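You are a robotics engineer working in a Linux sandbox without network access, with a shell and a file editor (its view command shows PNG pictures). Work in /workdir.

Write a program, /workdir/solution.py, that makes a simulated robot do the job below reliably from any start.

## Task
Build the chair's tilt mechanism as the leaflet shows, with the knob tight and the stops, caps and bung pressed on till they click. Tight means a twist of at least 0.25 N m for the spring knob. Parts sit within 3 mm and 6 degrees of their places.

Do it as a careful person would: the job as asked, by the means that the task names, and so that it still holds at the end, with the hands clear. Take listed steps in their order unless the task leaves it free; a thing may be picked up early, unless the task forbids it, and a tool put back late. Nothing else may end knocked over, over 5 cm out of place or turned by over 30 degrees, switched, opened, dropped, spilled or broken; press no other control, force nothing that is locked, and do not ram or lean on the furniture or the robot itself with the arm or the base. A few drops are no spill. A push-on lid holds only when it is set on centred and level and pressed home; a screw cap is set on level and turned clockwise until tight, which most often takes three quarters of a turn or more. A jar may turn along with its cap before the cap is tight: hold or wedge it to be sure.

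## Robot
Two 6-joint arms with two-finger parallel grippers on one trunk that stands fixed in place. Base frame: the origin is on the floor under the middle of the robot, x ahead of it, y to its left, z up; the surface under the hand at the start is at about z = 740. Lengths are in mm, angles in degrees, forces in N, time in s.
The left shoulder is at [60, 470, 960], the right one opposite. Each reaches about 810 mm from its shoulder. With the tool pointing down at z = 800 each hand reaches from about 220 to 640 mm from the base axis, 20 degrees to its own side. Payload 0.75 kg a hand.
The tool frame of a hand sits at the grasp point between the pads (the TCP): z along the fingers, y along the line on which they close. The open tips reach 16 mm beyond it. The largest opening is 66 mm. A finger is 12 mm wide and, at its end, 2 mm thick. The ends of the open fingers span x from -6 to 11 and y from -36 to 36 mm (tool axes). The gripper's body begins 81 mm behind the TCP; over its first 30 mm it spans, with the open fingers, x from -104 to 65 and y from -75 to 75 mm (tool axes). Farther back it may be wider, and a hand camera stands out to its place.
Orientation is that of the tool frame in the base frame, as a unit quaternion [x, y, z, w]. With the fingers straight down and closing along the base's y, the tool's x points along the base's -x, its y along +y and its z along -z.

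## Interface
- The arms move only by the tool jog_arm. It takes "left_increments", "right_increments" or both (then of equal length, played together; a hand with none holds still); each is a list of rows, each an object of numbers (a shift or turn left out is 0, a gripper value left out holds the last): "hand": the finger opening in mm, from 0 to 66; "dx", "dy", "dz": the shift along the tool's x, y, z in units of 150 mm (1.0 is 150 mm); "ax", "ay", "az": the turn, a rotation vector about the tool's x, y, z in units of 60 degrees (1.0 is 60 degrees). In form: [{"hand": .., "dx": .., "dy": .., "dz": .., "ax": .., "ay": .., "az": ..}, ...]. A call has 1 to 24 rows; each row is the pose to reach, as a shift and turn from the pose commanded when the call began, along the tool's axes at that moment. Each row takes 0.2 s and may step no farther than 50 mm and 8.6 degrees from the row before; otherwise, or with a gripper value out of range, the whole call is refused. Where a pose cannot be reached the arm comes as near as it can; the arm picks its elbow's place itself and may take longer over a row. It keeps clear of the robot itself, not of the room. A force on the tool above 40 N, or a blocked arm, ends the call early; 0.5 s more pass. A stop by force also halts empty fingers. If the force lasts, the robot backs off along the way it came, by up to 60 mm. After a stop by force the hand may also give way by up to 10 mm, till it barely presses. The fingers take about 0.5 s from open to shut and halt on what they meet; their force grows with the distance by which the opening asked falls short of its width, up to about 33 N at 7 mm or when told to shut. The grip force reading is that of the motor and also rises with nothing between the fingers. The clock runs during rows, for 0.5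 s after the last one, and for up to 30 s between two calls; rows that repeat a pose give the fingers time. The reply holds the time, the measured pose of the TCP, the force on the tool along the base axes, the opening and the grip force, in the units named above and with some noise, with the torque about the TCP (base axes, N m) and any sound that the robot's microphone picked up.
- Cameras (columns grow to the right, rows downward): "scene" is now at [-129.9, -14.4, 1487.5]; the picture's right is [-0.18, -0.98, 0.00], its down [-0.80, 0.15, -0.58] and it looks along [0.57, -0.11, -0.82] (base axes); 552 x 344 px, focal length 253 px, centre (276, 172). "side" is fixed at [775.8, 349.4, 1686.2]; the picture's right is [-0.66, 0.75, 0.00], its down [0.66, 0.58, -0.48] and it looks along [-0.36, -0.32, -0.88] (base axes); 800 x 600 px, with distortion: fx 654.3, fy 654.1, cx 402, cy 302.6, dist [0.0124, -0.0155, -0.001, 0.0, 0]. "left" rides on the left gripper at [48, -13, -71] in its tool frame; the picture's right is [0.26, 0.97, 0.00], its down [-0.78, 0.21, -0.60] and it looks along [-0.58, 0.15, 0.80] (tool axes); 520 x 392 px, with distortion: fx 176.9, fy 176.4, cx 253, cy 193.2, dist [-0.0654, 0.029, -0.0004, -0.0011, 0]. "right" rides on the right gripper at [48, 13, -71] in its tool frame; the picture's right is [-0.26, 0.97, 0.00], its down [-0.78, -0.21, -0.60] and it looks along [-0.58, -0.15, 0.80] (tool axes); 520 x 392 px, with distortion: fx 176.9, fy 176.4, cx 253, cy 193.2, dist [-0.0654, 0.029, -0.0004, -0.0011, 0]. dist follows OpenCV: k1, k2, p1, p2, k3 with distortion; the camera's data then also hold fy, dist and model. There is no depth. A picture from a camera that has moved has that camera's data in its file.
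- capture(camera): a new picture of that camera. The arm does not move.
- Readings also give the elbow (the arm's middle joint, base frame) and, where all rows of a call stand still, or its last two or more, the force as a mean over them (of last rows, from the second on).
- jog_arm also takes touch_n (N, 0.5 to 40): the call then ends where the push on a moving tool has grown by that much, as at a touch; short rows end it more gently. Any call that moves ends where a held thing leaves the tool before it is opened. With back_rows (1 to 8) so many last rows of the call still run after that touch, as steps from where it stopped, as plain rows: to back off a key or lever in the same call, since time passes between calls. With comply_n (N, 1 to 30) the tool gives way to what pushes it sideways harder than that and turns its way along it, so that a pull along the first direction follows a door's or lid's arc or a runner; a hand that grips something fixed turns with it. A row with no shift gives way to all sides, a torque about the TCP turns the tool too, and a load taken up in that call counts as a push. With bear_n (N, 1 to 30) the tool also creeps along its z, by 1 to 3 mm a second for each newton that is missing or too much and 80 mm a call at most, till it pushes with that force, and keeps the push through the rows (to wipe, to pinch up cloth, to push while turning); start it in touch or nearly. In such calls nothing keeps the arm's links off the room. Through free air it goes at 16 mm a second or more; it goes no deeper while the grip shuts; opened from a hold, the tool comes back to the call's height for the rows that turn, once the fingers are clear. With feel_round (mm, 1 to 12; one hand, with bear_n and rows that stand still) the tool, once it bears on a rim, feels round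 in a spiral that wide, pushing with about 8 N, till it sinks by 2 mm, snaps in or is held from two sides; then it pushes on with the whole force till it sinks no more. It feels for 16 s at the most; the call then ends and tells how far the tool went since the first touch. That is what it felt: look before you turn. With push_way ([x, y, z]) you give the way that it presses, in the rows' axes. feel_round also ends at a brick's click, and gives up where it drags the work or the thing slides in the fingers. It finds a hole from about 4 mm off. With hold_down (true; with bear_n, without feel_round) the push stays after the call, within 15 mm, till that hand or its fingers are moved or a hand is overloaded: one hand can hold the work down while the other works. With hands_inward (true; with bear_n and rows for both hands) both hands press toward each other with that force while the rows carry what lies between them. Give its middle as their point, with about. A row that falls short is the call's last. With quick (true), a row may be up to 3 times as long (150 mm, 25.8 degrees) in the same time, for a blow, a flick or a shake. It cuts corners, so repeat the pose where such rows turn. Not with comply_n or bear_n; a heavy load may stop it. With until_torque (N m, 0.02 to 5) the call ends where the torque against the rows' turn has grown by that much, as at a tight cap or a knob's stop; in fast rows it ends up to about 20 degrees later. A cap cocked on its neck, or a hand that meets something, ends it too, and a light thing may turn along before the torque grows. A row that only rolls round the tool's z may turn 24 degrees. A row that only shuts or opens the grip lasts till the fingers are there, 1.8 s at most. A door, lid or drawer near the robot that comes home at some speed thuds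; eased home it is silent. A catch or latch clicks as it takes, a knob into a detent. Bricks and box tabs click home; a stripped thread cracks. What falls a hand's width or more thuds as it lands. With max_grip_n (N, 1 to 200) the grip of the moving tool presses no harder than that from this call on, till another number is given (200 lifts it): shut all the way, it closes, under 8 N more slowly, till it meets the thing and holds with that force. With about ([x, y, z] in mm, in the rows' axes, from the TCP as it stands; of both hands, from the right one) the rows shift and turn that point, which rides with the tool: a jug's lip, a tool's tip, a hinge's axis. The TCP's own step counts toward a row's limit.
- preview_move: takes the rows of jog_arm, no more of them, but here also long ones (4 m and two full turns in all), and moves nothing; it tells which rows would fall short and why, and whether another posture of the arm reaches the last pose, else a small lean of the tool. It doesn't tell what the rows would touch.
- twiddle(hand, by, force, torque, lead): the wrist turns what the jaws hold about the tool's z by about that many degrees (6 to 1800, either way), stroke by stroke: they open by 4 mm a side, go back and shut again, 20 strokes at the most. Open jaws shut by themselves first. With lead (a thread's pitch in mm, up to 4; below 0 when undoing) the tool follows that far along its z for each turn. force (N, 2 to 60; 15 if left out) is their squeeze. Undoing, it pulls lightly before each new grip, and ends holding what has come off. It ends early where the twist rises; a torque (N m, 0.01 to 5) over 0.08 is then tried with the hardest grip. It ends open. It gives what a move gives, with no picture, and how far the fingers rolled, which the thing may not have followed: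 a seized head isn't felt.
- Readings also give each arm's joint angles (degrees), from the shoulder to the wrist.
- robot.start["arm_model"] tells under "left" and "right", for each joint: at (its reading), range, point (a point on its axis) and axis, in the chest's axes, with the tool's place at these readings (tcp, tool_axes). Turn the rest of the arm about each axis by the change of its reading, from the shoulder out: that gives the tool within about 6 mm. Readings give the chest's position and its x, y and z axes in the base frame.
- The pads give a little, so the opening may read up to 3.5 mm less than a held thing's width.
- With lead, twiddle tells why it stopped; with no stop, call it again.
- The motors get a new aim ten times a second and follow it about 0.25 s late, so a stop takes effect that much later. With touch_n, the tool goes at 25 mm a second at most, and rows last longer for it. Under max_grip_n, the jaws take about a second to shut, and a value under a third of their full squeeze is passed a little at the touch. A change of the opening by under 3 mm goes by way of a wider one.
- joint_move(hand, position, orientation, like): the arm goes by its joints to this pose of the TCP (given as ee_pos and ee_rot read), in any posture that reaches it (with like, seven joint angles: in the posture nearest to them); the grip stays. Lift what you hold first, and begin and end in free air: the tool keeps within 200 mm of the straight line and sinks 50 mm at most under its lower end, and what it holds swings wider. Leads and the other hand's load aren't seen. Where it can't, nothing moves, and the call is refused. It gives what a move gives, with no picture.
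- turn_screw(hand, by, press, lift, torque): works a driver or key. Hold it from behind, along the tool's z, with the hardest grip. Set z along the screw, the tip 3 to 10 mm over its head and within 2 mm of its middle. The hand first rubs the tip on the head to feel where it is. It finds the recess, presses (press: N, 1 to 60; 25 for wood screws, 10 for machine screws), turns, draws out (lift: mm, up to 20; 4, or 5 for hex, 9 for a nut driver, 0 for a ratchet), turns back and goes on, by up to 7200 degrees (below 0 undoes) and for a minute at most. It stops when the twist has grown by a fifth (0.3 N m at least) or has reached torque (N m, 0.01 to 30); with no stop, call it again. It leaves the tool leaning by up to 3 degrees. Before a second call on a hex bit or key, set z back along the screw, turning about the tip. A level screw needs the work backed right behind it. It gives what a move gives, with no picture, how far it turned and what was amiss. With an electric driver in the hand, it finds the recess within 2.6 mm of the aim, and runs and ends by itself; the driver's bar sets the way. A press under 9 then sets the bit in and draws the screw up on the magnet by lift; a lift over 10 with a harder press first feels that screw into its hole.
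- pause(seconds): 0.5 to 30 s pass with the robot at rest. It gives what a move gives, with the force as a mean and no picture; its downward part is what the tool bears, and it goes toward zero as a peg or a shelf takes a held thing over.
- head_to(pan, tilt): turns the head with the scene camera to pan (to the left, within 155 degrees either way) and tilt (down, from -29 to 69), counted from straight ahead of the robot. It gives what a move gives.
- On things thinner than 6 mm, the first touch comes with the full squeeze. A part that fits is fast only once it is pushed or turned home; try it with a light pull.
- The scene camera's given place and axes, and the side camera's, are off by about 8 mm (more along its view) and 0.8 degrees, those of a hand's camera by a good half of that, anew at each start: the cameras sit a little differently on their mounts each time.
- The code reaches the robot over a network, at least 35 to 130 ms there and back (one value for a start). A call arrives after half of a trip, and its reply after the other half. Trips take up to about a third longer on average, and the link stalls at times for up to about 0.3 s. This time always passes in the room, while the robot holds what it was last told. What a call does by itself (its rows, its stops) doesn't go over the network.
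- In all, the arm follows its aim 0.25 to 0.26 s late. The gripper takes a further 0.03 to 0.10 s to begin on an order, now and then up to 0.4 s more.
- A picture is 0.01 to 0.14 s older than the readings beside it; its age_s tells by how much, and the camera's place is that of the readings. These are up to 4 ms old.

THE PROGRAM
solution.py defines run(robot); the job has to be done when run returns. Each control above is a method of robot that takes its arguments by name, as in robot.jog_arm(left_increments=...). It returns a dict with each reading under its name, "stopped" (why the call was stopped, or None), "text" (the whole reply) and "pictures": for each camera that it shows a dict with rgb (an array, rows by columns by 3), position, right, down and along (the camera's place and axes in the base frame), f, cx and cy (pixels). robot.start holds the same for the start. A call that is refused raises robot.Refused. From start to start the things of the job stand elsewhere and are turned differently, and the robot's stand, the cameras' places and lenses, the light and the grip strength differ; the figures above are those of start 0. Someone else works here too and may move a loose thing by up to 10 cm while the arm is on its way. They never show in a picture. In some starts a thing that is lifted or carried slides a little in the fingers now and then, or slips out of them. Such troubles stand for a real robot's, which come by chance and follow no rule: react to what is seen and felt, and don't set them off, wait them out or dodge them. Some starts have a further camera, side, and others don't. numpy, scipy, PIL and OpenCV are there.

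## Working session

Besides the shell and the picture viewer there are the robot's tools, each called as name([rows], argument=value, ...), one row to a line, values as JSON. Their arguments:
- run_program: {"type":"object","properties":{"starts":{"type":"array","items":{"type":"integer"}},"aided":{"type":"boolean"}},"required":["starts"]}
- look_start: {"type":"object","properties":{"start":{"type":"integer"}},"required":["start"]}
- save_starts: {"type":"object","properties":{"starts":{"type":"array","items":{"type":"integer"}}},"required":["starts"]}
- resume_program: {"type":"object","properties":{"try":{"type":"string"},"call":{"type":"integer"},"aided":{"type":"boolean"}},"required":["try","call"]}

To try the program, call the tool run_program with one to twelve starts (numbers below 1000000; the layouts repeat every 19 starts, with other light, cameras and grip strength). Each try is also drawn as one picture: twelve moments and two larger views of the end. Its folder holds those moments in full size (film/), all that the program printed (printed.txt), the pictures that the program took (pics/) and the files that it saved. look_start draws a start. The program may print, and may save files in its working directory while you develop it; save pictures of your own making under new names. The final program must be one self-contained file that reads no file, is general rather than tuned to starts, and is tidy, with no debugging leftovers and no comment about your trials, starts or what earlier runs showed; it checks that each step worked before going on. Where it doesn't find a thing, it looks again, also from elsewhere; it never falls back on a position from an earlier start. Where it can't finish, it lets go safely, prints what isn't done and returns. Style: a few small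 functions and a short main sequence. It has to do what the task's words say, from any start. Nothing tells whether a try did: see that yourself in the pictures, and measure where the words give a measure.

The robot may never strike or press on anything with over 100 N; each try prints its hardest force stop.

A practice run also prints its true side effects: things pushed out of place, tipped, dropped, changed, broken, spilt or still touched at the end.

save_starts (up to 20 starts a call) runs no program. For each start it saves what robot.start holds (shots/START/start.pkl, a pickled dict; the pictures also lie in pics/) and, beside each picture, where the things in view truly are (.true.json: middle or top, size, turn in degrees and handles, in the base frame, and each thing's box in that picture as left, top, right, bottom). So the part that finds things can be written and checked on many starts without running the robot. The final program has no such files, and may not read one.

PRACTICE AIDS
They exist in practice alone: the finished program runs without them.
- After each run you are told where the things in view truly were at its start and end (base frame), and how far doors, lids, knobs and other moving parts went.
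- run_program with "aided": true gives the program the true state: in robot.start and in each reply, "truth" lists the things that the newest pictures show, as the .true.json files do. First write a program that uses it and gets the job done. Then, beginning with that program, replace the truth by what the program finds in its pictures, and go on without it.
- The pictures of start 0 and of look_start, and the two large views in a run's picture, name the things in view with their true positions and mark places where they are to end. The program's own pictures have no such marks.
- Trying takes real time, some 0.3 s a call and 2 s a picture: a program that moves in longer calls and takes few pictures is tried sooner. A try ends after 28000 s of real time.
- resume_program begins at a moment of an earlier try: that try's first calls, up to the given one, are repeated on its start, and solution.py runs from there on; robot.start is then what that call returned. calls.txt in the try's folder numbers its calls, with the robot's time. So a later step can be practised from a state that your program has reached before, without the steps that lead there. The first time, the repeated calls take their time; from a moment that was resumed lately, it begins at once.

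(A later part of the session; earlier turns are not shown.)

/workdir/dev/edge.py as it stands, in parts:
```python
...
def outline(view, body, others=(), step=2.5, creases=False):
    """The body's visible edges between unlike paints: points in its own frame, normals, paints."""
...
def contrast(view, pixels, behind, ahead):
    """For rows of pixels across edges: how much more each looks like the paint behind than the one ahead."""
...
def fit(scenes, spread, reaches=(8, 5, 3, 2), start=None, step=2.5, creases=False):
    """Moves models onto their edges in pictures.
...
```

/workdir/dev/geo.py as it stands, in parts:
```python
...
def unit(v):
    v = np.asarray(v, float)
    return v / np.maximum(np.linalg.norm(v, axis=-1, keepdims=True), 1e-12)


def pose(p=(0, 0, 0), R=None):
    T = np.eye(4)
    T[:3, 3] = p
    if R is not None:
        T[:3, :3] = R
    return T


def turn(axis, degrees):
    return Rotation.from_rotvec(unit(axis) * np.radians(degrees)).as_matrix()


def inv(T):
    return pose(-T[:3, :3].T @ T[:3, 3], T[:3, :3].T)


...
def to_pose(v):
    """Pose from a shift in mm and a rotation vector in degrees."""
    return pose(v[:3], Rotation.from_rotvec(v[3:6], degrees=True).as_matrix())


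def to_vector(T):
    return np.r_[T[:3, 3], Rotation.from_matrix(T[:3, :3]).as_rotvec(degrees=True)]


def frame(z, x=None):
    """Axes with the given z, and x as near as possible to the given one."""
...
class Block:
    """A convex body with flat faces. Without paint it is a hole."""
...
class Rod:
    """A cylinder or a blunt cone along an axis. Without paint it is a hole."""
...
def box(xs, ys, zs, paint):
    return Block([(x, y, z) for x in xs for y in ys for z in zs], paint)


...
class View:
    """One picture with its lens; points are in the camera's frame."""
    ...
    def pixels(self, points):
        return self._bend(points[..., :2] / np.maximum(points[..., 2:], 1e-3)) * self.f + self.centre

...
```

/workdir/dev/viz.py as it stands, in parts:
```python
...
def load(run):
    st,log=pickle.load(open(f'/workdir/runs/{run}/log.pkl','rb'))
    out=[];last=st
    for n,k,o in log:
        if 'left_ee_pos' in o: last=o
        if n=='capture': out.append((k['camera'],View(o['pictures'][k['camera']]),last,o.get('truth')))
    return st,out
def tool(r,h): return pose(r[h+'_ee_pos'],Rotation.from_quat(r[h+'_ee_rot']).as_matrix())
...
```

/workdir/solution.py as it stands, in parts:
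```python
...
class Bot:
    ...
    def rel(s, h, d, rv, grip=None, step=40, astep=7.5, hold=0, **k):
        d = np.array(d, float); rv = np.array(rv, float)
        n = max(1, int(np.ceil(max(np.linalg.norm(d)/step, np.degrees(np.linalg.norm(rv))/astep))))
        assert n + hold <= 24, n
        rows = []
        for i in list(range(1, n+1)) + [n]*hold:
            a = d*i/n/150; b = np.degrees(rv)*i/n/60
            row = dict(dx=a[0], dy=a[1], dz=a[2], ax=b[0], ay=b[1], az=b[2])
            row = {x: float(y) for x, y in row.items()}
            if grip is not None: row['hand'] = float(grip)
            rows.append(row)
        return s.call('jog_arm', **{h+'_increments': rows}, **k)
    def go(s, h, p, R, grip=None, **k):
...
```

View /workdir/tmp/a.png

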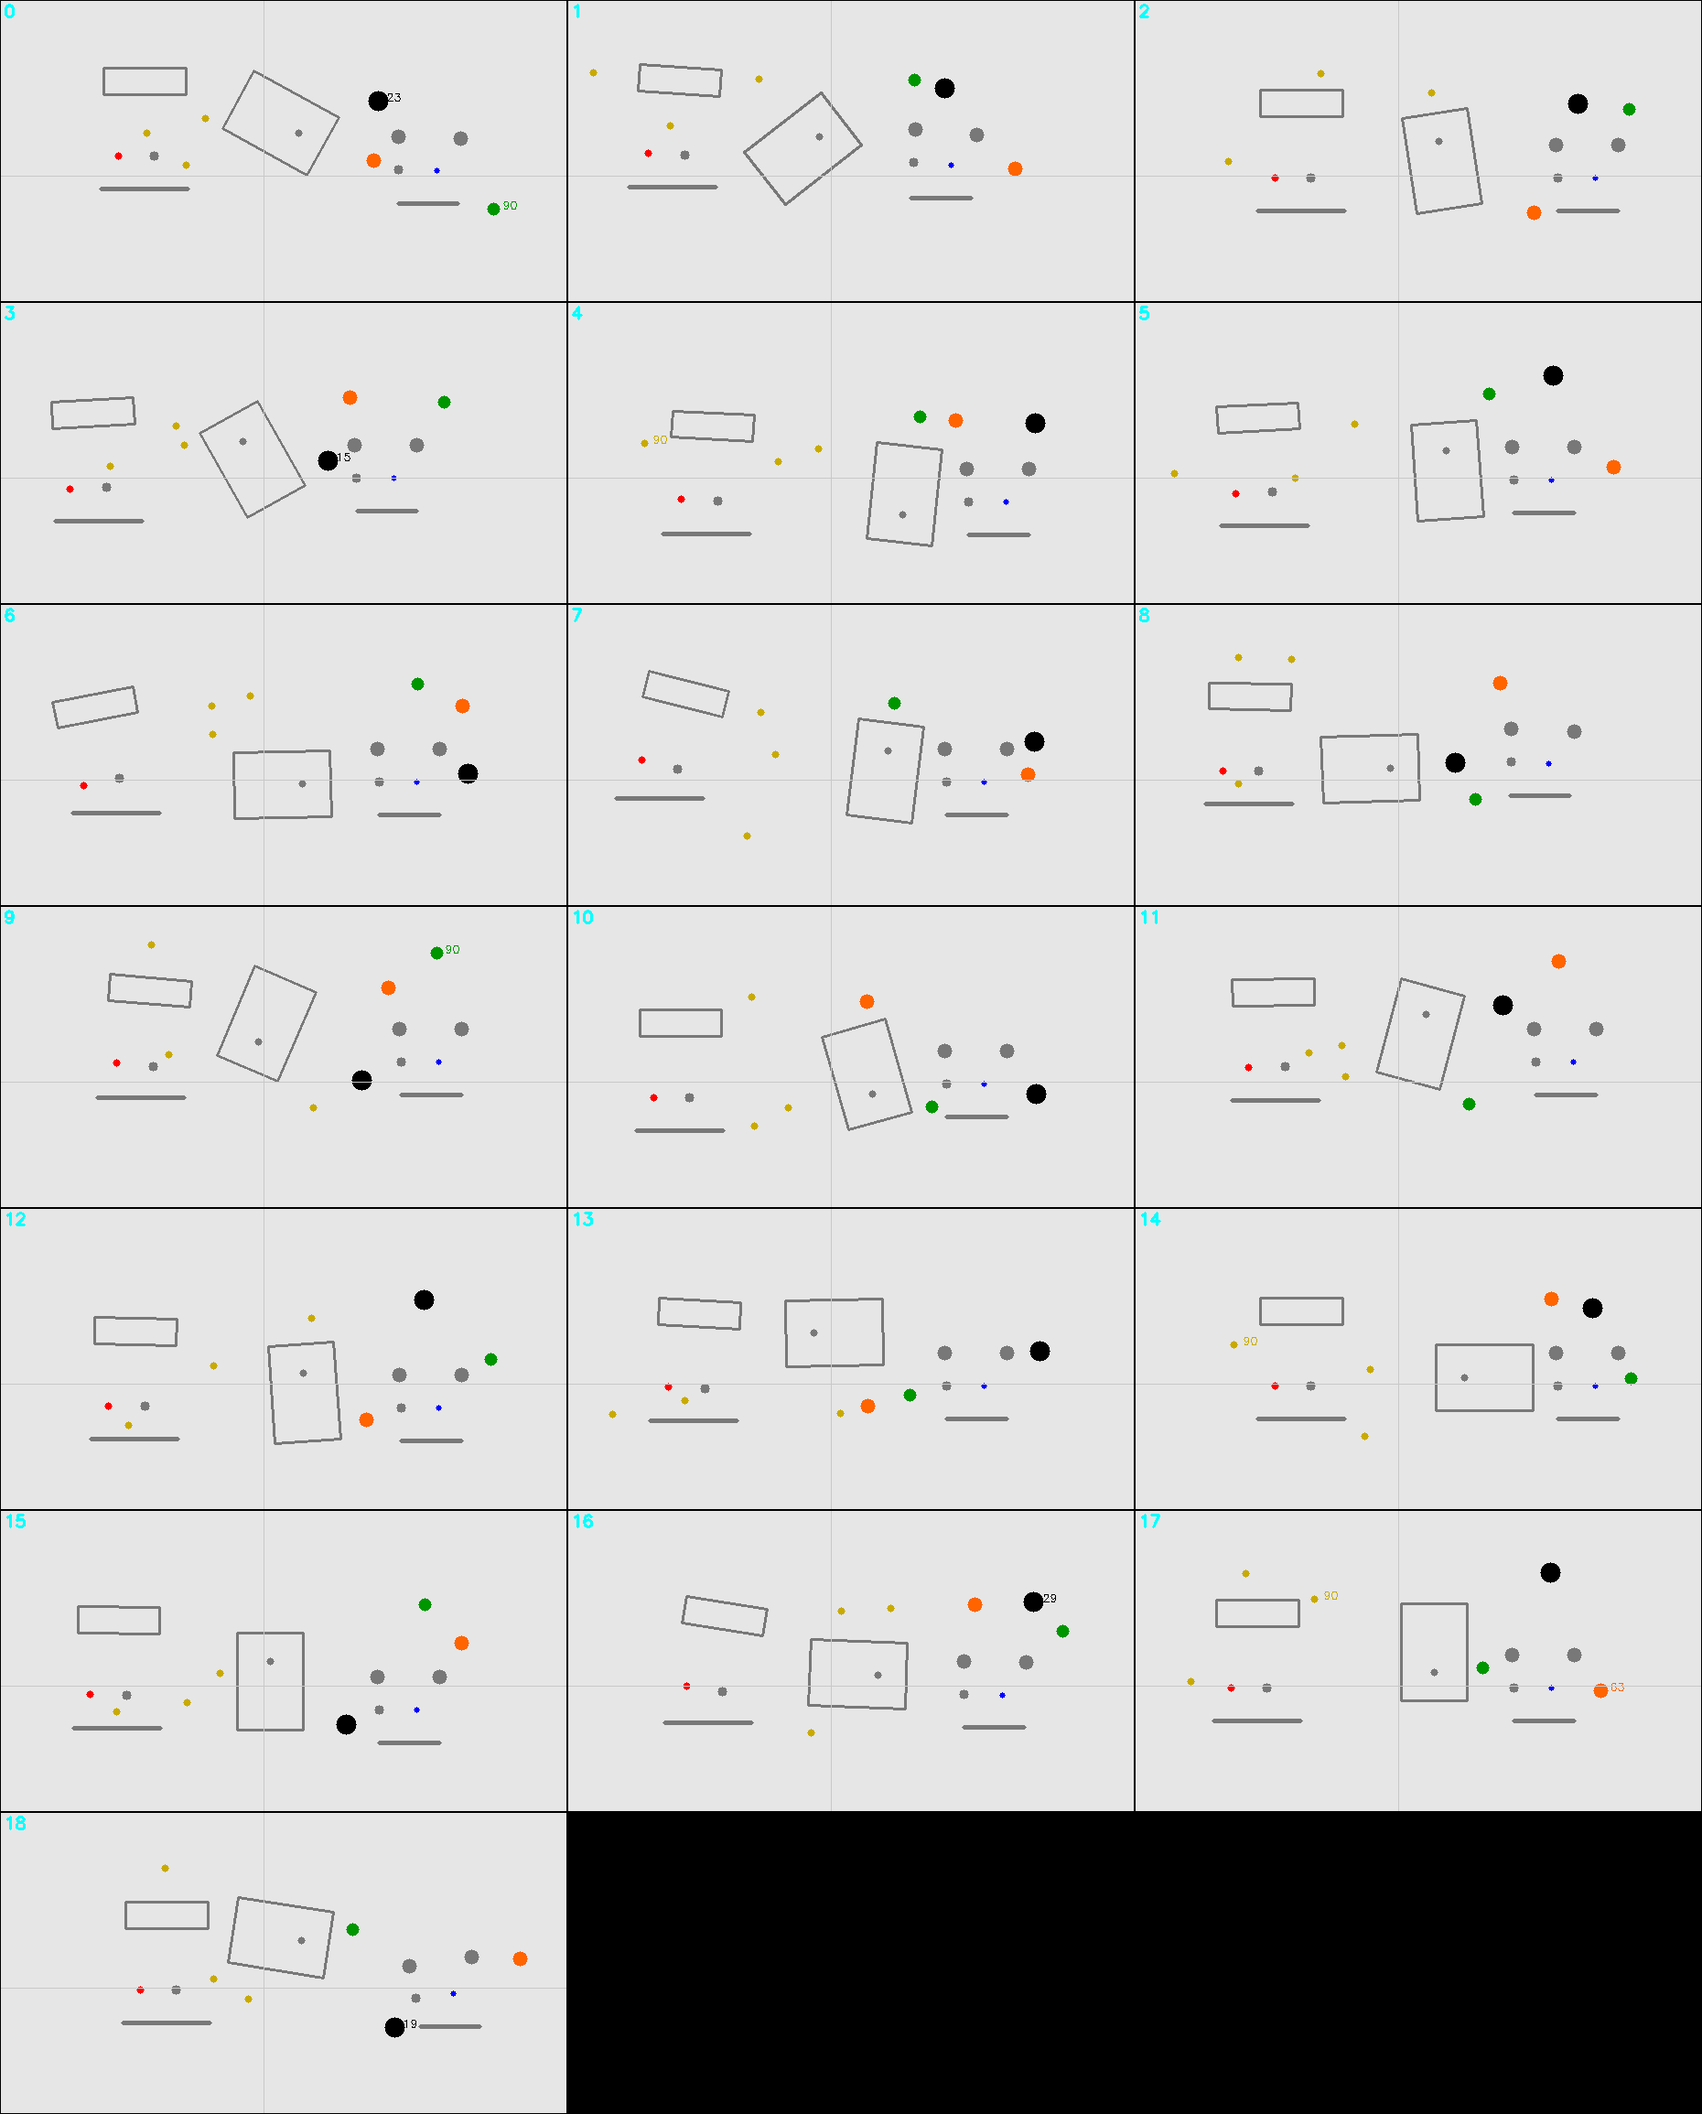

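```bash
cd /workdir/dev; python - <<'E'
import pickle,numpy as np
st,log=pickle.load(open('/workdir/runs/004_start15/log.pkl','rb'))
print(st.keys());print(st['arm_model']['left']);print(st['text'][:1500])
o=log[0][2];print({k:v for k,v in o.items() if k not in('truth','text','pictures')});print(o['text'])
print({k:v for k,v in st['pictures']['left'].items() if k!='rgb'})
E
cat /workdir/runs/004_start15/printed.txt | head -20
```

```text
dict_keys(['stopped', 'text', 'time_s', 'left_ee_pos', 'left_ee_rot', 'left_ft_force', 'left_ft_torque', 'left_finger_gap', 'left_grasp_force', 'left_joint angles', 'left_elbow', 'right_ee_pos', 'right_ee_rot', 'right_ft_force', 'right_ft_torque', 'right_finger_gap', 'right_grasp_force', 'right_joint angles', 'right_elbow', 'chest position', 'chest axes', 'head pan, tilt', 'truth', 'pictures', 'arm_model'])
{'at': [52.12, 18.57, 0.0, 80.28, 0.03, 82.54, 51.87], 'range': [[-175.0, 175.0], [-104.0, 70.0], [0.0, 0.0], [2.0, 178.0], [-175.0, 175.0], [-105.0, 126.0], [-175.0, 175.0]], 'point': [[60.0, 470.0, -48.0], [60.0, 470.0, 0.0], [60.0, 470.0, 0.0], [153.3, 350.0, 265.4], [274.7, 194.0, 234.6], [335.3, 116.1, 219.2], [333.7, 118.0, 114.5]], 'axis': [[0.0, 0.0, -1.0], [0.7893, 0.614, 0.0], [0.0, 0.0, 0.0], [0.7893, 0.614, 0.0], [-0.6067, 0.7799, 0.154], [0.7893, 0.6141, -0.0005], [0.0154, -0.019, 0.9997]], 'slides': [False, False, False, False, False, False, False], 'tcp': [332.3, 119.8, 19.5], 'tool_axes': [[-0.9999, 0.0033, 0.0146], [0.0036, 0.9998, 0.0189], [-0.0146, 0.0189, -0.9997]]}
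time_s: 0.0
left_ee_pos: [332.3, 119.7, 979.4]
left_ee_rot: [0.002, 1.0, 0.01, -0.007]
left_ft_force: [-0.7, -0.4, 0.6]
left_ft_torque: [-0.04, -0.03, 0.03]
left_finger_gap: 66.0
left_grasp_force: 0.1
left_joint angles: [52.1, 18.6, 0.0, 80.3, 0.0, 82.5, 51.9]
left_elbow: [152.9, 350.0, 1225.1]
right_ee_pos: [264.1, -118.4, 1070.5]
right_ee_rot: [-0.002, 1.0, -0.01, -0.005]
right_ft_force: [-1.2, -0.5, -1.4]
right_ft_torque: [0.03, -0.01, 0.03]
right_finger_gap: 66.0
right_grasp_force: 0.1
right_joint angles: [59.9, 10.3, 0.0, 74.8, 0.0, 96.2, 59.6]
right_elbow: [116.0, -373.2, 1245.0]
chest position: [-0.1, 0.0, 959.9]
chest axes: [[1.0, 0.0, 0.0], [0.0, 1.0, 0.0], [0.0, 0.0, 1.0]]
head pan, tilt: [5.6, 63.3]
{'stopped': None, 'time_s': 1.8, 'left_ee_pos': [403.9, 329.8, 998.0], 'left_ee_rot': [0.192, 0.981, -0.004, -0.004], 'left_ft_force': [7.2, -2.6, 1.6], 'left_ft_torque': [0.03, -0.04, 0.09], 'left_finger_gap': 66.0, 'left_grasp_force': 0.0, 'left_joint angles': [21.9, 3.7, 0.0, 97.4, 0.5, 79.4, -0.4], 'left_elbow': [133.0, 441.0, 1255.9], 'right_ee_pos': [263.8, -118.6, 1070.6], 'right_ee_rot': [-0.002, 1.0, -0.01, -0.006], 'right_ft_force': [-0.5, -0.8, -1.3], 'right_ft_torque': [0.01, -0.09, -0.04], 'right_finger_gap': 66.0, 'right_grasp_force': 0.1, 'right_joint angles': [59.9, 10.3, 0.0, 74.8, 0.0, 96.3, 59.6], 'right_elbow': [116.0, -373.2, 1245.0], "left joints allow a turn about the tool's z of": [170.0, -170.0], 'chest position': [-0.1, 0.0, 959.9], 'chest axes': [[1.0, 0.0, 0.0], [0.0, 1.0, 0.0], [0.0, 0.0, 1.0]], 'head pan, tilt': [5.6, 63.3]}
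time_s: 1.8
left_ee_pos: [403.9, 329.8, 998.0]
left_ee_rot: [0.192, 0.981, -0.004, -0.004]
left_ft_force: [7.2, -2.6, 1.6]
left_ft_torque: [0.03, -0.04, 0.09]
left_finger_gap: 66.0
left_grasp_force: 0.0
left_joint angles: [21.9, 3.7, 0.0, 97.4, 0.5, 79.4, -0.4]
left_elbow: [133.0, 441.0, 1255.9]
right_ee_pos: [263.8, -118.6, 1070.6]
right_ee_rot: [-0.002, 1.0, -0.01, -0.006]
right_ft_force: [-0.5, -0.8, -1.3]
right_ft_torque: [0.01, -0.09, -0.04]
right_finger_gap: 66.0
right_grasp_force: 0.1
right_joint angles: [59.9, 10.3, 0.0, 74.8, 0.0, 96.3, 59.6]
right_elbow: [116.0, -373.2, 1245.0]
left joints allow a turn about the tool's z of: [170.0, -170.0]
chest position: [-0.1, 0.0, 959.9]
chest axes: [[1.0, 0.0, 0.0], [0.0, 1.0, 0.0], [0.0, 0.0, 1.0]]
head pan, tilt: [5.6, 63.3]
{'position': array([ 286.1,  105.3, 1051. ]), 'right': array([-0.2531,  0.9672,  0.0234]), 'down': array([0.7855, 0.1913, 0.5886]), 'along': array([ 0.5648,  0.1673, -0.8081]), 'f': 176.9, 'cx': 253.0, 'cy': 193.2, 'fy': 176.4, 'dist': array([-0.0654,  0.029 , -0.0004, -0.0011,  0.    ]), 'model': 'radial', 'age_s': 0.097}
66 66.0
45 45.1
22 21.9
0 0.0
66 66.0
45 45.1
22 21.9
0 0.0
```

```bash
mkdir -p /workdir/lib && cd /workdir/lib && cp ../dev/geo.py . && sed '/fit.last/d' ../dev/edge.py > edge.py && cat >> edge.py <<'E'


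def scan(view, body, others, moves, width=2.0, step=3.0):
    """How well the body's outline suits the picture after each of these moves (poses in the camera)."""
    P, normal, behind, ahead = outline(view, body, others, step)
    if len(P) < 8:
        return np.zeros(len(moves))
    uv = view.pixels(np.einsum("mij,nj->nmi", moves[:, :3, :3], P) + moves[:, :3, 3])
    fall = sum(s * contrast(view, uv - s * width * normal[:, None], behind, ahead) for s in (1, -1))
    return np.tanh(fall / 0.6).mean(0)


def grid(*axes):
    return np.stack(np.meshgrid(*axes, indexing="ij"), -1).reshape(-1, len(axes))
E
cat > parts.py <<'E'
from edge import *

TABLE, TRAY, CRADLE = 740.0, 752.0, 776.0
PEGS = [(-19, -72, 0), (19, -72, 0), (12, 90, 0)]
PIVOT, STUD = np.array([0, -10, 30.0]), np.array([0, 46, 0.0])


def plate_model():
    solids = [box((-75, 75), (-110, 110), (0, 4), "dark"), Rod(4.8, 4, 58, "veil", STUD),
              Rod(5, 58, 91, "steel", STUD), Rod((5, 4), 91, 92, "steel", STUD)]
    solids += [Rod(4, 0, 4, None, (x, y, 0)) for x in (-60, 60) for y in (-95, 95)]
    solids += [Rod(2.5, 11.5, 11.8, "steel", peg) for peg in PEGS]
    for x in (-1, 1):
        solids += [box((31.3 * x, 45.1 * x), (-26, 6), (4, 19), "dark"),
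                   Rod(16, 31.3 * x, 45.1 * x, "dark", PIVOT, X), Rod(8.3, 31.3 * x, 45.1 * x, None, PIVOT, X)]
    return solids


def rocker_model():
    return [box((-30, 30), (-76, -12.4), (-14, 14), "steel"), box((-26, 26), (-12.4, 110), (-14, -7), "steel"),
            Rod(13.8, -30, 30, "steel", axis=X), Rod(18, 14, 36, "steel", (0, -51, 0)),
            Rod(14, 14, 36, None, (0, -51, 0)), Rod(5.8, -14, -7, None, (0, 56, 0)),
            box((-30, 30), (-56, -48), (-4, 4), None), Rod(5.2, -30, 30, None, axis=X)]


def cap_model(radius, height, bore, paint):
    return [Rod((radius - 0.7, radius), 0, 0.7, paint), Rod(radius, 0.7, height - 0.9, paint),
            Rod((radius, radius - 0.9), height - 0.9, height, paint), Rod(bore, 0, height - 4, None)]


def finger_model(side, paint):
    wedge = [(x, y, 16) for x in (8.5, -1.6) for y in (0, 0.3)] + grid((19.9, -17.4), (3.9, 21.4), (-36,)).tolist()
    root = [(x, y, z) for y in (4, 24.5) for x, z in ((20, -36), (-17.4, -36), (27, -56), (21, -80), (-22, -80), (-22, -52))]
    return [Block(np.multiply(wedge, (1, side, 1)), paint), Block(np.multiply(root, (1, side, 1)), "veil"),
            Rod(13.5, 4.5 * side, 24.5 * side, "veil", (14.8, 0, -51.2), Y)]


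MODELS = {
    "plate": plate_model(),
    "rocker": rocker_model(),
    "stop": cap_model(8.6, 12, 2.6, "yellow"),
    "bush": [Rod((7.1, 7.85), 0, 1, "white"), Rod(7.85, 1, 14, "white"), Rod(11.85, 14, 22, "white"), Rod(5.2, 0, 22, None)],
    "pin": [Rod((3.4, 4.9), 0, 3, "brass"), Rod(4.9, 3, 122, "brass"), Rod(9.55, 122, 137, "brass")],
    "pin cap": cap_model(10.1, 18, 5.2, "red"),
    "lever": [Rod(3.5, 0, 150, "steel"), Rod(5.8, 68, 72, "steel"), box((-15.3, 15.3), (-6, 6), (150, 198), "dark")],
    "lever cap": cap_model(8.1, 18, 3.8, "blue"),
    "seat": [Rod(18.4, 0, 6.5, "brass"), Rod(10.2, 6.5, 12, "brass"), Rod(5.5, 0, 12, None)],
    "spring": [Rod(15.5, 0, 44, "green"), Rod(11.9, 0, 44, None)],
    "washer": [Rod(18.2, 0, 5, "white"), Rod(5.8, 0, 5, None)],
    "knob": [Rod(23, 0, 33, "dark")],
    "bung": [Rod(13.7, 0, 13, "orange"), Rod(18, 13, 25, "orange")],
}
FINGERS = {side: finger_model(side, "veil") for side in (-1, 1)}
E
cat > arm.py <<'E'
from parts import *
from scipy.optimize import least_squares

JOINTS = [0, 1, 3, 4, 5, 6]
PLAY = np.array([0.3, 0.8, 0.7, 0.1, 0.15, 0.35])
SAG = np.array([0, 0.55, 0, 0, 0, 0])


class Trouble(Exception):
    """Something did not go as planned."""


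def gap_between(A, B):
    """Shift and turn from A to B along the base axes."""
    return np.r_[B[:3, 3] - A[:3, 3], Rotation.from_matrix(B[:3, :3] @ A[:3, :3].T).as_rotvec(degrees=True)]


def between(A, B, share):
    d = gap_between(A, B) * share
    return pose(A[:3, 3] + d[:3], to_pose(d)[:3, :3] @ A[:3, :3])


class Chain:
    """An arm's kinematics; joint angles are in degrees."""

    def __init__(self, start, hand):
        model, chest = start["arm_model"][hand], np.array(start["chest position"])
        self.at, self.range = np.array(model["at"])[JOINTS], np.array(model["range"])[JOINTS]
        self.points, self.axes = np.array(model["point"])[JOINTS] + chest, unit(np.array(model["axis"])[JOINTS])
        self.tool = pose(model["tcp"] + chest, Rotation.from_matrix(np.transpose(model["tool_axes"])).as_matrix())

    def place(self, q):
        """The tool's pose, and how it changes with each joint."""
        turns = Rotation.from_rotvec(self.axes * (q - self.at)[:, None], degrees=True).as_matrix()
        R, p, axes, points = np.eye(3), np.zeros(3), np.zeros((6, 3)), np.zeros((6, 3))
        for k, (step, axis, point) in enumerate(zip(turns, self.axes, self.points)):
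            axes[k], points[k] = R @ axis, R @ point + p
            R, p = R @ step, p + R @ (point - step @ point)
        T = pose(p, R) @ self.tool
        return T, np.vstack([np.radians(np.cross(axes, T[:3, 3] - points)).T, axes.T])

    def solve(self, T, q):
        """The joint angles near q that give the pose T, or None."""
        q = np.array(q, float)
        for _ in range(30):
            now, J = self.place(q)
            miss = gap_between(now, T)
            if np.abs(miss).max() < 0.005:
                inside = np.all((q > self.range[:, 0] + 3) & (q < self.range[:, 1] - 3))
                return q if inside else None
            step = np.linalg.solve(J.T @ J + 1e-4 * np.eye(6), J.T @ miss)
            q += step * min(1, 25 / np.abs(step).max())
        return None


class Arm:
    """One arm with its hand camera. Poses are true ones, as far as the readings' errors are known."""

    def __init__(self, robot, hand):
        self.robot, self.hand, self.side = robot, hand, 1 if hand == "left" else -1
        self.chain = Chain(robot.start, hand)
        self.read(robot.start)
        self.mount = inv(self.chain.place(self.q)[0]) @ View(robot.start["pictures"][hand]).place
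        self.aim, self.play, self.error = self.q + SAG, PLAY.copy(), np.zeros(9)

    def read(self, reply):
        self.reply, self.gap = reply, reply[self.hand + "_finger_gap"]
        q = np.array(reply[self.hand + "_joint angles"])[JOINTS]
        told = pose(reply[self.hand + "_ee_pos"], Rotation.from_quat(reply[self.hand + "_ee_rot"]).as_matrix())
        now, J = self.chain.place(q)
        self.q = q + np.linalg.solve(J.T @ J + 0.3 * np.eye(6), J.T @ gap_between(now, told))

    def true(self, q=None, error=None):
        q, error = self.q if q is None else q, self.error if error is None else error
        return pose(error[6:]) @ self.chain.place(q + error[:6])[0]

    def solve(self, T, near=None):
        q = self.chain.solve(pose(-self.error[6:]) @ T, (self.q if near is None else near) + self.error[:6])
        return None if q is None else q - self.error[:6]

    def jog(self, aims, grip=None, **options):
        """Commands these joint angles, one row each, and tells whether all rows ran."""
        back = inv(self.chain.place(self.aim)[0])
        rows = [to_vector(back @ self.chain.place(q)[0]) / (150, 150, 150, 60, 60, 60) for q in aims]
        rows = [dict(zip(("dx", "dy", "dz", "ax", "ay", "az"), map(float, row))) for row in rows]
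        if grip is not None:
            rows[0]["hand"] = float(grip)
        self.read(self.robot.jog_arm(**{self.hand + "_increments": rows}, **options))
        self.aim = np.array(aims[-1])
        return not self.reply["stopped"]

    def follow(self, path, grip=None, free=True, **options):
        """Runs along joint angles, leading each joint by its friction."""
        aims, last, lead = [], self.q, np.clip(self.aim - self.q - SAG, -self.play, self.play)
        for q in path:
            lead = np.where(np.abs(q - last) > 0.012, np.sign(q - last) * self.play, lead)
            aims.append(q + SAG + lead)
            last = q
        start = self.aim
        aims = self.subdivide([start] + aims)
        for k in range(0, len(aims), 18):
            rows = aims[k:k + 18]
            if not self.jog(rows + rows[-1:] * (k + 18 >= len(aims)), grip, **options):
                self.aim = self.q + SAG
                return False
        if free:
            self.aim = self.aim + self.q - path[-1]
        return True

    def subdivide(self, aims):
        out = []
        for a, b in zip(aims, aims[1:]):
            d = gap_between(self.chain.place(a)[0], self.chain.place(b)[0])
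            n = int(max(np.linalg.norm(d[:3]) / 44, np.linalg.norm(d[3:]) / 7.6, np.abs(b - a).max() / 12)) + 1
            out += [a + (b - a) * (k + 1) / n for k in range(n)]
        return out

    def line(self, T, step=30.0, start=None):
        """Joint angles along the straight way to T, or None."""
        q = self.q if start is None else start
        A, path = self.true(q), []
        d = gap_between(A, T)
        n = int(max(np.linalg.norm(d[:3]) / step, np.linalg.norm(d[3:]) / 6)) + 1
        for k in range(n):
            q, last = self.solve(between(A, T, (k + 1) / n), q), q
            if q is None or np.abs(q - last).max() > 45:
                return None
            path.append(q)
        return path

    def move(self, T, grip=None, within=None, step=30.0, **options):
        """Goes straight to T through free air, and corrects until it is within so many mm."""
        for _ in range(5):
            path = self.line(T, step)
            if path is None:
                raise Trouble("a pose is out of reach")
            if not self.follow(path, grip, **options):
                raise Trouble("the %s arm was stopped" % self.hand)
            if within is None or np.linalg.norm(gap_between(self.true(), T) * (1, 1, 1, 0.5, 0.5, 0.5)) < within:
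                break

    def grip(self, opening, **options):
        self.jog([self.aim], opening, **options)

    def look(self):
        """A picture, with the joint angles and the opening that go with it."""
        view = View(self.robot.capture(camera=self.hand)["pictures"][self.hand])
        view.q, view.gap = self.q, self.gap
        return view

    def camera(self, view):
        return self.true(view.q) @ self.mount

    def fingers(self, view):
        return [(FINGERS[s], inv(self.mount) @ pose(Y * s * view.gap / 2)) for s in (-1, 1)]

    def fit_mount(self, views):
        """Finds how the camera sits on the hand from the outlines of the fingers."""
        fingers = {s: finger_model(s, "finger") for s in (-1, 1)}
        shifts, score = grid(*[np.arange(-13.5, 14, 1.5)] * 3), 0
        for view in views[:3]:
            for s in (-1, 1):
                T = inv(self.mount) @ pose(Y * s * view.gap / 2)
                moves = np.tile(T, (len(shifts), 1, 1))
                moves[:, :3, 3] -= shifts @ T[:3, :3].T
                score = score + scan(view, (fingers[s], T), [], moves, 2.5)
        first, nominal = shifts[np.argmax(score)], self.mount

        def mount(x):
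            return pose(x[:3]) @ nominal @ to_pose(np.r_[0, 0, 0, x[3:]])

        def finger(view, s):
            return lambda x: inv(mount(x)) @ pose(Y * s * view.gap / 2)

        scenes = [(v, fingers[s], finger(v, s), lambda x, v=v, s=s: [(FINGERS[-s], finger(v, -s)(x))])
                  for v in views for s in (-1, 1)]
        x, _, counts = fit(scenes, (8, 8, 8, 0.3, 0.3, 0.3), (5, 3, 2, 2), np.r_[first, 0, 0, 0], 1.5)
        self.mount = mount(x)
        return x, np.sum(counts, axis=0)
E
cat > dbg.py <<'E'
from arm import *
import pickle, time
np.set_printoptions(precision=2, suppress=True, linewidth=200)


class Tap:
    """Logs every call."""
    def __init__(s, robot):
        s.r, s.start, s.Refused, s.log, s.truth, s.n = robot, robot.start, robot.Refused, [], {}, 0
        s.note(robot.start)
    def note(s, out):
        if out.get('truth'): s.seen = out['truth']
    def __getattr__(s, name):
        def call(**k):
            out = getattr(s.r, name)(**k)
            s.n += 1
            s.log.append((name, k, out)); s.note(out)
            return out
        return call
    def save(s):
        pickle.dump((s.start, s.log), open('log.pkl', 'wb'))


def thing(truth, name, near=None):
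    L = [t for t in truth if t['name'] == name]
    if near is not None: L.sort(key=lambda t: np.linalg.norm(np.array(t['centre'][:2]) - near[:2]))
    return L[0] if L else None


def say(*a):
    with open('out.txt', 'a') as f: print(*a, file=f)


def extra(reply):
    return [l for l in reply['text'].split('\n') if l and not l.startswith(('left_', 'right_', 'chest', 'head pan', 'time_s', 'left joints', 'right joints'))]
E
cat > /workdir/build.py <<'E'
import sys, re
mods = sys.argv[1:]
imports, body = [], []
for m in mods:
    lines = open(f'/workdir/lib/{m}.py').read().split('\n')
    keep = []
    for l in lines:
        if re.match(r'from \w+ import \*', l): continue
        if re.match(r'(import |from \S+ import )', l):
            if l not in imports: imports.append(l)
        else: keep.append(l)
    body.append('\n'.join(keep).strip('\n'))
open('/workdir/solution.py', 'w').write('\n'.join(sorted(imports, key=lambda l: (l.startswith('from'), l))) + '\n\n' + '\n\n\n'.join(body) + '\n')
E
cat > t_mount.py <<'E'
import sys;sys.path.insert(0,'/workdir/lib')
from dbg import *
M=pickle.load(open('/workdir/dev/mounts.pkl','rb'))
for s in(15,2,5,7):
    st,log=pickle.load(open(f'/workdir/runs/004_start{s}/log.pkl','rb'))
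    class R: start=st
    P=[o['pictures'][k['camera']] for n,k,o in log if n=='capture']
    for h,o in(('left',0),('right',4)):
      for sel in((0,1,2,3),(0,),(0,3)):
        a=Arm(R,h);V=[View(P[o+i]) for i in sel]
        for v,i in zip(V,sel): v.gap=(66,45,22,0)[i]
        t=time.time();x,c=a.fit_mount(V);print(s,h,sel,x,c,to_vector(inv(M[str(s),h])@a.mount) if (str(s),h) in M else '',round(time.time()-t,1))
E
python t_mount.py
```

```text
15 left (0, 1, 2, 3) [ 0.25 -3.9  -1.24  0.01 -0.57 -0.43] [505 524] [ 0.36  0.28 -0.28  0.14 -0.22  0.03] 0.7
15 left (0,) [ 0.51 -4.31 -0.99 -0.26 -0.37 -0.39] [162 162] [ 0.03 -0.15 -0.29 -0.13 -0.01  0.08] 0.2
15 left (0, 3) [ 0.47 -3.75 -1.3  -0.02 -0.65 -0.35] [236 236] [ 0.56  0.18 -0.42  0.11 -0.3   0.11] 0.3
15 right (0, 1, 2, 3) [-0.2  -4.82 -2.88 -0.46  0.1   0.35] [551 569] [-0.06 -0.31 -0.17 -0.24  0.03 -0.01] 0.6
15 right (0,) [-0.05 -4.53 -2.88 -0.56 -0.05  0.32] [163 163] [ 0.18 -0.49 -0.3  -0.34 -0.12 -0.05] 0.2
15 right (0, 3) [-0.15 -4.84 -3.03 -0.4   0.08  0.27] [246 247] [-0.1  -0.25 -0.32 -0.18  0.02 -0.1 ] 0.4
2 left (0, 1, 2, 3) [  4.9   -2.03 -10.04   0.02  -0.18   0.31] [523 548] [ 0.16  0.32 -0.32  0.12 -0.09  0.01] 0.8
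2 left (0,) [ 5.25 -2.32 -9.88 -0.23 -0.07  0.32] [160 161] [-0.04 -0.11 -0.44 -0.13  0.02  0.02] 0.4
2 left (0, 3) [  5.08  -1.89 -10.11   0.02  -0.25   0.37] [232 233] [ 0.34  0.25 -0.46  0.12 -0.16  0.08] 0.6
2 right (0, 1, 2, 3) [-9.37 -0.01  7.52 -0.03  0.88  0.12] [521 550] [-0.82  0.31 -0.27  0.15  0.55  0.07] 0.8
2 right (0,) [-9.22  0.45  7.63 -0.21  0.6   0.03] [161 161] [-0.41  0.02 -0.33 -0.03  0.27 -0.03] 0.2
2 right (0, 3) [-9.19  0.19  7.39 -0.12  0.73  0.02] [229 232] [-0.66  0.2  -0.51  0.06  0.4  -0.04] 0.4
5 left (0, 1, 2, 3) [ 1.74  3.4   5.46 -0.36 -0.48  0.09] [531 565] [ 0.6  -0.07 -0.07 -0.08 -0.36 -0.02] 0.6
5 left (0,) [ 2.02  2.73  5.54 -0.63 -0.14  0.07] [164 164] [ 0.02 -0.48 -0.27 -0.34 -0.03 -0.03] 0.2
5 left (0, 3) [ 1.91  3.37  5.22 -0.34 -0.45  0.15] [240 240] [ 0.61 -0.07 -0.36 -0.05 -0.33  0.05] 0.4
5 right (0, 1, 2, 3) [ 0.38 -3.5   2.55 -0.15  0.76  0.4 ] [537 565] [-0.65 -0.02 -0.16 -0.06  0.39  0.01] 0.7
5 right (0,) [ 0.62 -2.86  2.7  -0.43  0.42  0.36] [163 164] [-0.1  -0.44 -0.27 -0.34  0.05 -0.04] 0.5
5 right (0, 3) [ 0.57 -3.47  2.45 -0.19  0.72  0.3 ] [240 240] [-0.68 -0.12 -0.36 -0.1   0.35 -0.09] 0.6
7 left (0, 1, 2, 3) [ 1.65 -1.61 -3.1  -0.44 -0.49  0.05] [530 556] [ 0.47  0.05 -0.21 -0.01 -0.27 -0.01] 0.6
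7 left (0,) [ 1.87 -2.01 -3.02 -0.62 -0.29  0.11] [162 162] [ 0.14 -0.25 -0.34 -0.19 -0.07  0.05] 0.3
7 left (0, 3) [ 1.81 -1.51 -3.27 -0.41 -0.52  0.14] [237 237] [ 0.6   0.05 -0.42  0.02 -0.31  0.08] 0.3
7 right (0, 1, 2, 3) [-3.59  0.25  1.61 -0.01  0.66  0.62] [526 555] [-0.45  0.23 -0.23  0.1   0.27 -0.01] 0.7
7 right (0,) [-3.4   0.64  1.77 -0.21  0.45  0.57] [163 163] [-0.12 -0.1  -0.28 -0.1   0.07 -0.06] 0.3
7 right (0, 3) [-3.46  0.3   1.52 -0.03  0.61  0.54] [236 236] [-0.43  0.17 -0.39  0.08  0.22 -0.09] 0.7
```

```bash
cd /workdir/lib && python - <<'E'
s=open('arm.py').read()
s=s.replace('''class Arm:
''','''    def posture(self, T):
        """Joint angles for the pose T with the elbow up and the wrist bent down, or None."""
        upper, fore, hand = (np.linalg.norm(b - a) for a, b in ((self.points[1], self.points[2]),
                             (self.points[2], self.points[4]), (self.points[4], self.tool[:3, 3])))
        wrist = T[:3, 3] - hand * T[:3, 2] - self.points[1]
        far = np.linalg.norm(wrist)
        if not 150 < far < upper + fore - 5:
            return None
        slope = np.degrees(np.arccos(wrist[2] / far))
        lift = np.degrees(np.arccos((upper ** 2 + far ** 2 - fore ** 2) / (2 * upper * far)))
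        drop = np.degrees(np.arccos((fore ** 2 + far ** 2 - upper ** 2) / (2 * fore * far)))
        shoulder = slope - lift - np.degrees(np.arccos(unit(self.points[2] - self.points[1])[2])) + self.at[1]
        q = np.array([np.degrees(np.arctan2(wrist[1], wrist[0])) * self.axes[0, 2], shoulder, slope + drop - shoulder, 0, 0, 0])
        straight, J = self.place(q)
        F = frame(J[3:, 3], np.cross(J[3:, 4], J[3:, 3]))
        q[3:] = Rotation.from_matrix(F.T @ T[:3, :3] @ straight[:3, :3].T @ F).as_euler("ZYZ", degrees=True)
        q[5] *= np.sign(J[3:, 3] @ J[3:, 5])
        return self.solve(T, q) if q[4] > 12 and abs(q[3]) < 135 else None


def tool_axes(heading, pitch):
    """Fingers that close level, the camera's side toward the heading, and the tips swung that way by pitch."""
    return turn(Z, heading) @ turn(Y, -pitch) @ np.diag([1.0, -1, -1])


class Arm:
''').replace('''        return None


    def posture''','''        return None

    def posture''')
s=s.replace('''    def jog(self''','''    def posture(self, T):
        q = self.chain.posture(pose(-self.error[6:]) @ T)
        return None if q is None else q - self.error[:6]

    def jog(self''')
s=s.replace('''    def grip(self''','''    def travel(self, T, grip=None, height=SAFE):
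        """Goes up, over by its joints, and down to T."""
        end = self.posture(T)
        if end is None:
            raise Trouble("a pose is out of reach")
        rise, sink = self.climb(self.q, height), self.climb(end, height)
        over = np.linspace(rise[-1], sink[-1], int(np.abs(rise[-1] - sink[-1]).max() / 6) + 2)[1:]
        for q in over[:-1]:
            while self.true(q)[2, 3] < height - 15:
                q[1] -= 1
        if not self.follow(rise[1:] + list(over) + sink[-2::-1], grip):
            raise Trouble("the %s arm was stopped" % self.hand)

    def climb(self, q, height):
        """Joint angles from q up to a height: straight as far as the arm reaches, then by the shoulder."""
        path = [q]
        while self.true(path[-1])[2, 3] < height - 1:
            T = self.true(path[-1])
            q = self.solve(pose(Z * min(30, height - T[2, 3])) @ T, path[-1])
            smooth = q is not None and np.abs(q - path[-1]).max() < 20
            path.append(q if smooth else path[-1] - (0, 2.5, 0, 0, 0, 0))
        return path

    def grip(self''')
s=s.replace('SAG = ','SAFE = 910.0\nSAG = ')
open('arm.py','w').write(s)
E
cat > world.py <<'E'
from arm import *


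def flat(x, y, yaw, z=TABLE):
    return pose((x, y, z), turn(Z, yaw))


def yaw_of(T):
    return np.degrees(np.arctan2(T[1, 0], T[0, 0]))


def viewpoint(arm, spot, heading, pitch, distance):
    """The tool pose from which the camera has the spot ahead of the fingers."""
    R = tool_axes(heading, pitch)
    return pose(spot - R @ (arm.mount[:3, 3] + Z * distance), R)


def outward(arm, spot):
    d = spot - arm.chain.points[1]
    return np.degrees(np.arctan2(d[1], d[0]))


def lock_plate(arm, view, guess, doubt, bodies=()):
    """The plate's pose in the camera, from a guess in the room that may be some mm off."""
    T, others = inv(arm.camera(view)) @ guess, arm.fingers(view) + list(bodies)
    steps = np.arange(-doubt, doubt + 0.1, 3.0)
    moves = np.array([T @ flat(*g, 0) for g in grid(steps, steps, steps[np.abs(steps) < 13] / 2)])
    T = moves[np.argmax(scan(view, (MODELS["plate"], T), others, moves, 4, 6))]
    x, cover, (count,) = fit([(view, MODELS["plate"], lambda x: T @ to_pose(x), lambda x: others)],
                             (10, 10, 10, 3, 3, 3), (16, 10, 6, 4, 3, 2))
    return T @ to_pose(x), count, np.sqrt(np.diag(cover))


def fit_errors(arms, sights, plate):
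    """Finds the errors of both arms' readings from their sights of the plate; returns its pose."""
    def misses(x):
        at = flat(*x[18:])
        out = [to_vector(inv(seen) @ inv(arm.true(q, x[9 * arms.index(arm):][:9]) @ arm.mount) @ at) * (1, 1, 1, 3, 3, 3)
               for arm, q, seen in sights]
        return np.r_[np.ravel(out), x[:18] / np.tile((1, 1, 1, 4, 4, 4, 8, 8, 8), 2)]

    found = least_squares(misses, np.r_[arms[0].error, arms[1].error, plate[:2, 3], yaw_of(plate)], loss="soft_l1")
    for k, arm in enumerate(arms):
        arm.error = found.x[9 * k:][:9]
    return flat(*found.x[18:]), found.fun[:-18].reshape(-1, 6)


def park(arm, grip=None):
    arm.travel(pose((360, 400 * arm.side, 960), tool_axes(-120 * arm.side, 0)), grip)
E
cat > x1.py <<'E'
from dbg import *
from world import *


def calibrate(arms, plate):
    sights = []
    for arm in arms:
        views, poses = [], []
        spot = plate[:3, 3] + Z * 20
        out = outward(arm, spot)
        for h, p, d in ((50, -25, 230), (0, -40, 220), (-40, -25, 230), (-70, 0, 230), (-110, 35, 210), (-130, 20, 210), (-130, 45, 220)):
            for more in (0, 10, 20):
                T = viewpoint(arm, spot, out + 180 - h * arm.side, p + more * (1 if abs(h) > 90 else -1), d)
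                T[2, 3] = max(T[2, 3], 875)
                if arm.posture(T) is not None:
                    poses.append(T)
                    break
        for k, T in enumerate(poses):
            arm.travel(T, 66 if k != 2 else 10, 875)
            views.append(arm.look())
        say(arm.hand, len(poses), 'mount', *arm.fit_mount(views))
        for v in views:
            seen, count, sd = lock_plate(arm, v, plate, 30)
            say(v.q, count, sd)
            if count[0] > 0.5 * count[1]:
                sights.append((arm, v.q, seen))
        park(arm)
    plate, res = fit_errors(arms, sights, plate)
    say(res, plate[:3, 3], yaw_of(plate), arms[0].error, arms[1].error)
    return plate


def run(robot):
    robot = Tap(robot)
    try:
        arms = [Arm(robot, h) for h in ('left', 'right')]
        t = thing(robot.start['truth'], 'cheek plate'); say(t)
        for a in arms: park(a)
        plate = calibrate(arms, flat(*t['centre'][:2], t['yaw']))
        rng = np.random.default_rng(1)
        for arm in arms:
            T0 = pose((400, 50 * arm.side, 870), tool_axes(-90 * arm.side, 35))
            arm.travel(T0, height=875)
            for s in (10, 10, 5, 5, 2, 2, 1, 1, .5, .5):
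                T = pose(rng.normal(size=3) * s) @ T0
                for k in range(3):
                    goal = arm.solve(T); q0 = arm.q; l0 = arm.aim - arm.q - SAG
                    arm.move(T)
                    say(s, k, gap_between(T, arm.true()), 'want', goal - q0, 'miss', arm.q - goal, 'lead', l0)
            q0 = arm.q; arm.read(robot.pause(seconds=5)); say('drift', arm.q - q0)
            park(arm)
    finally:
        robot.save()
E
python - <<'E'
import sys;sys.path.insert(0,'/workdir/lib')
from x1 import *
st=pickle.load(open('/workdir/shots/15/start.pkl','rb'))
class R: start=st
for h in('left','right'):
    a=Arm(R,h);print(a.q,a.posture(a.true()))
    t=time.time()
    for hd,p in((-90,35),(-90,0),(180,-20),(-45,40),(-120,0)): print(hd,p,a.posture(pose((400,50*a.side,780),tool_axes(hd*a.side,p))),a.posture(pose((395,380*a.side,780),tool_axes(hd*a.side,p))))
    print(time.time()-t)
E
cd /workdir; python build.py geo edge parts arm world dbg x1; python -c "import solution"
```

```text
[52.14 18.59 80.25 -0.03 82.55 51.88] [52.14 18.59 80.25 -0.03 82.55 51.88]
-90 35 [41.92 40.31 93.21 52.38 32.65 90.06] [ -4.21  26.1  123.78  52.02  46.6   43.46]
-90 0 [ 50.99  50.13  64.86   0.04  64.97 140.92] [ 15.01  21.28 121.23   0.08  37.46 104.9 ]
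180 -20 [ 57.08  43.93  79.87 -22.91  47.39  71.36] None
-45 40 None [ -0.19  20.24 143.38 115.65  30.42  23.22]
-120 0 [ 50.98  50.14  64.84   0.05  65.   110.91] [ 15.01  21.29 121.22   0.08  37.49  74.9 ]
0.006457328796386719
[59.88 10.28 74.79 -0.03 96.22 59.6 ] [59.88 10.28 74.79 -0.03 96.22 59.6 ]
-90 35 [41.93 40.31 93.2  52.36 32.65 90.09] [ -4.19  26.1  123.79  52.03  46.59  43.48]
-90 0 [ 50.99  50.14  64.84   0.03  64.98 140.93] [ 15.02  21.29 121.23   0.07  37.46 104.92]
180 -20 [ 57.09  43.93  79.87 -22.91  47.38  71.37] None
-45 40 None [ -0.17  20.23 143.38 115.66  30.41  23.23]
-120 0 [ 50.99  50.14  64.83   0.05  65.   110.93] [ 15.02  21.29 121.23   0.07  37.49  74.92]
0.006000518798828125
```

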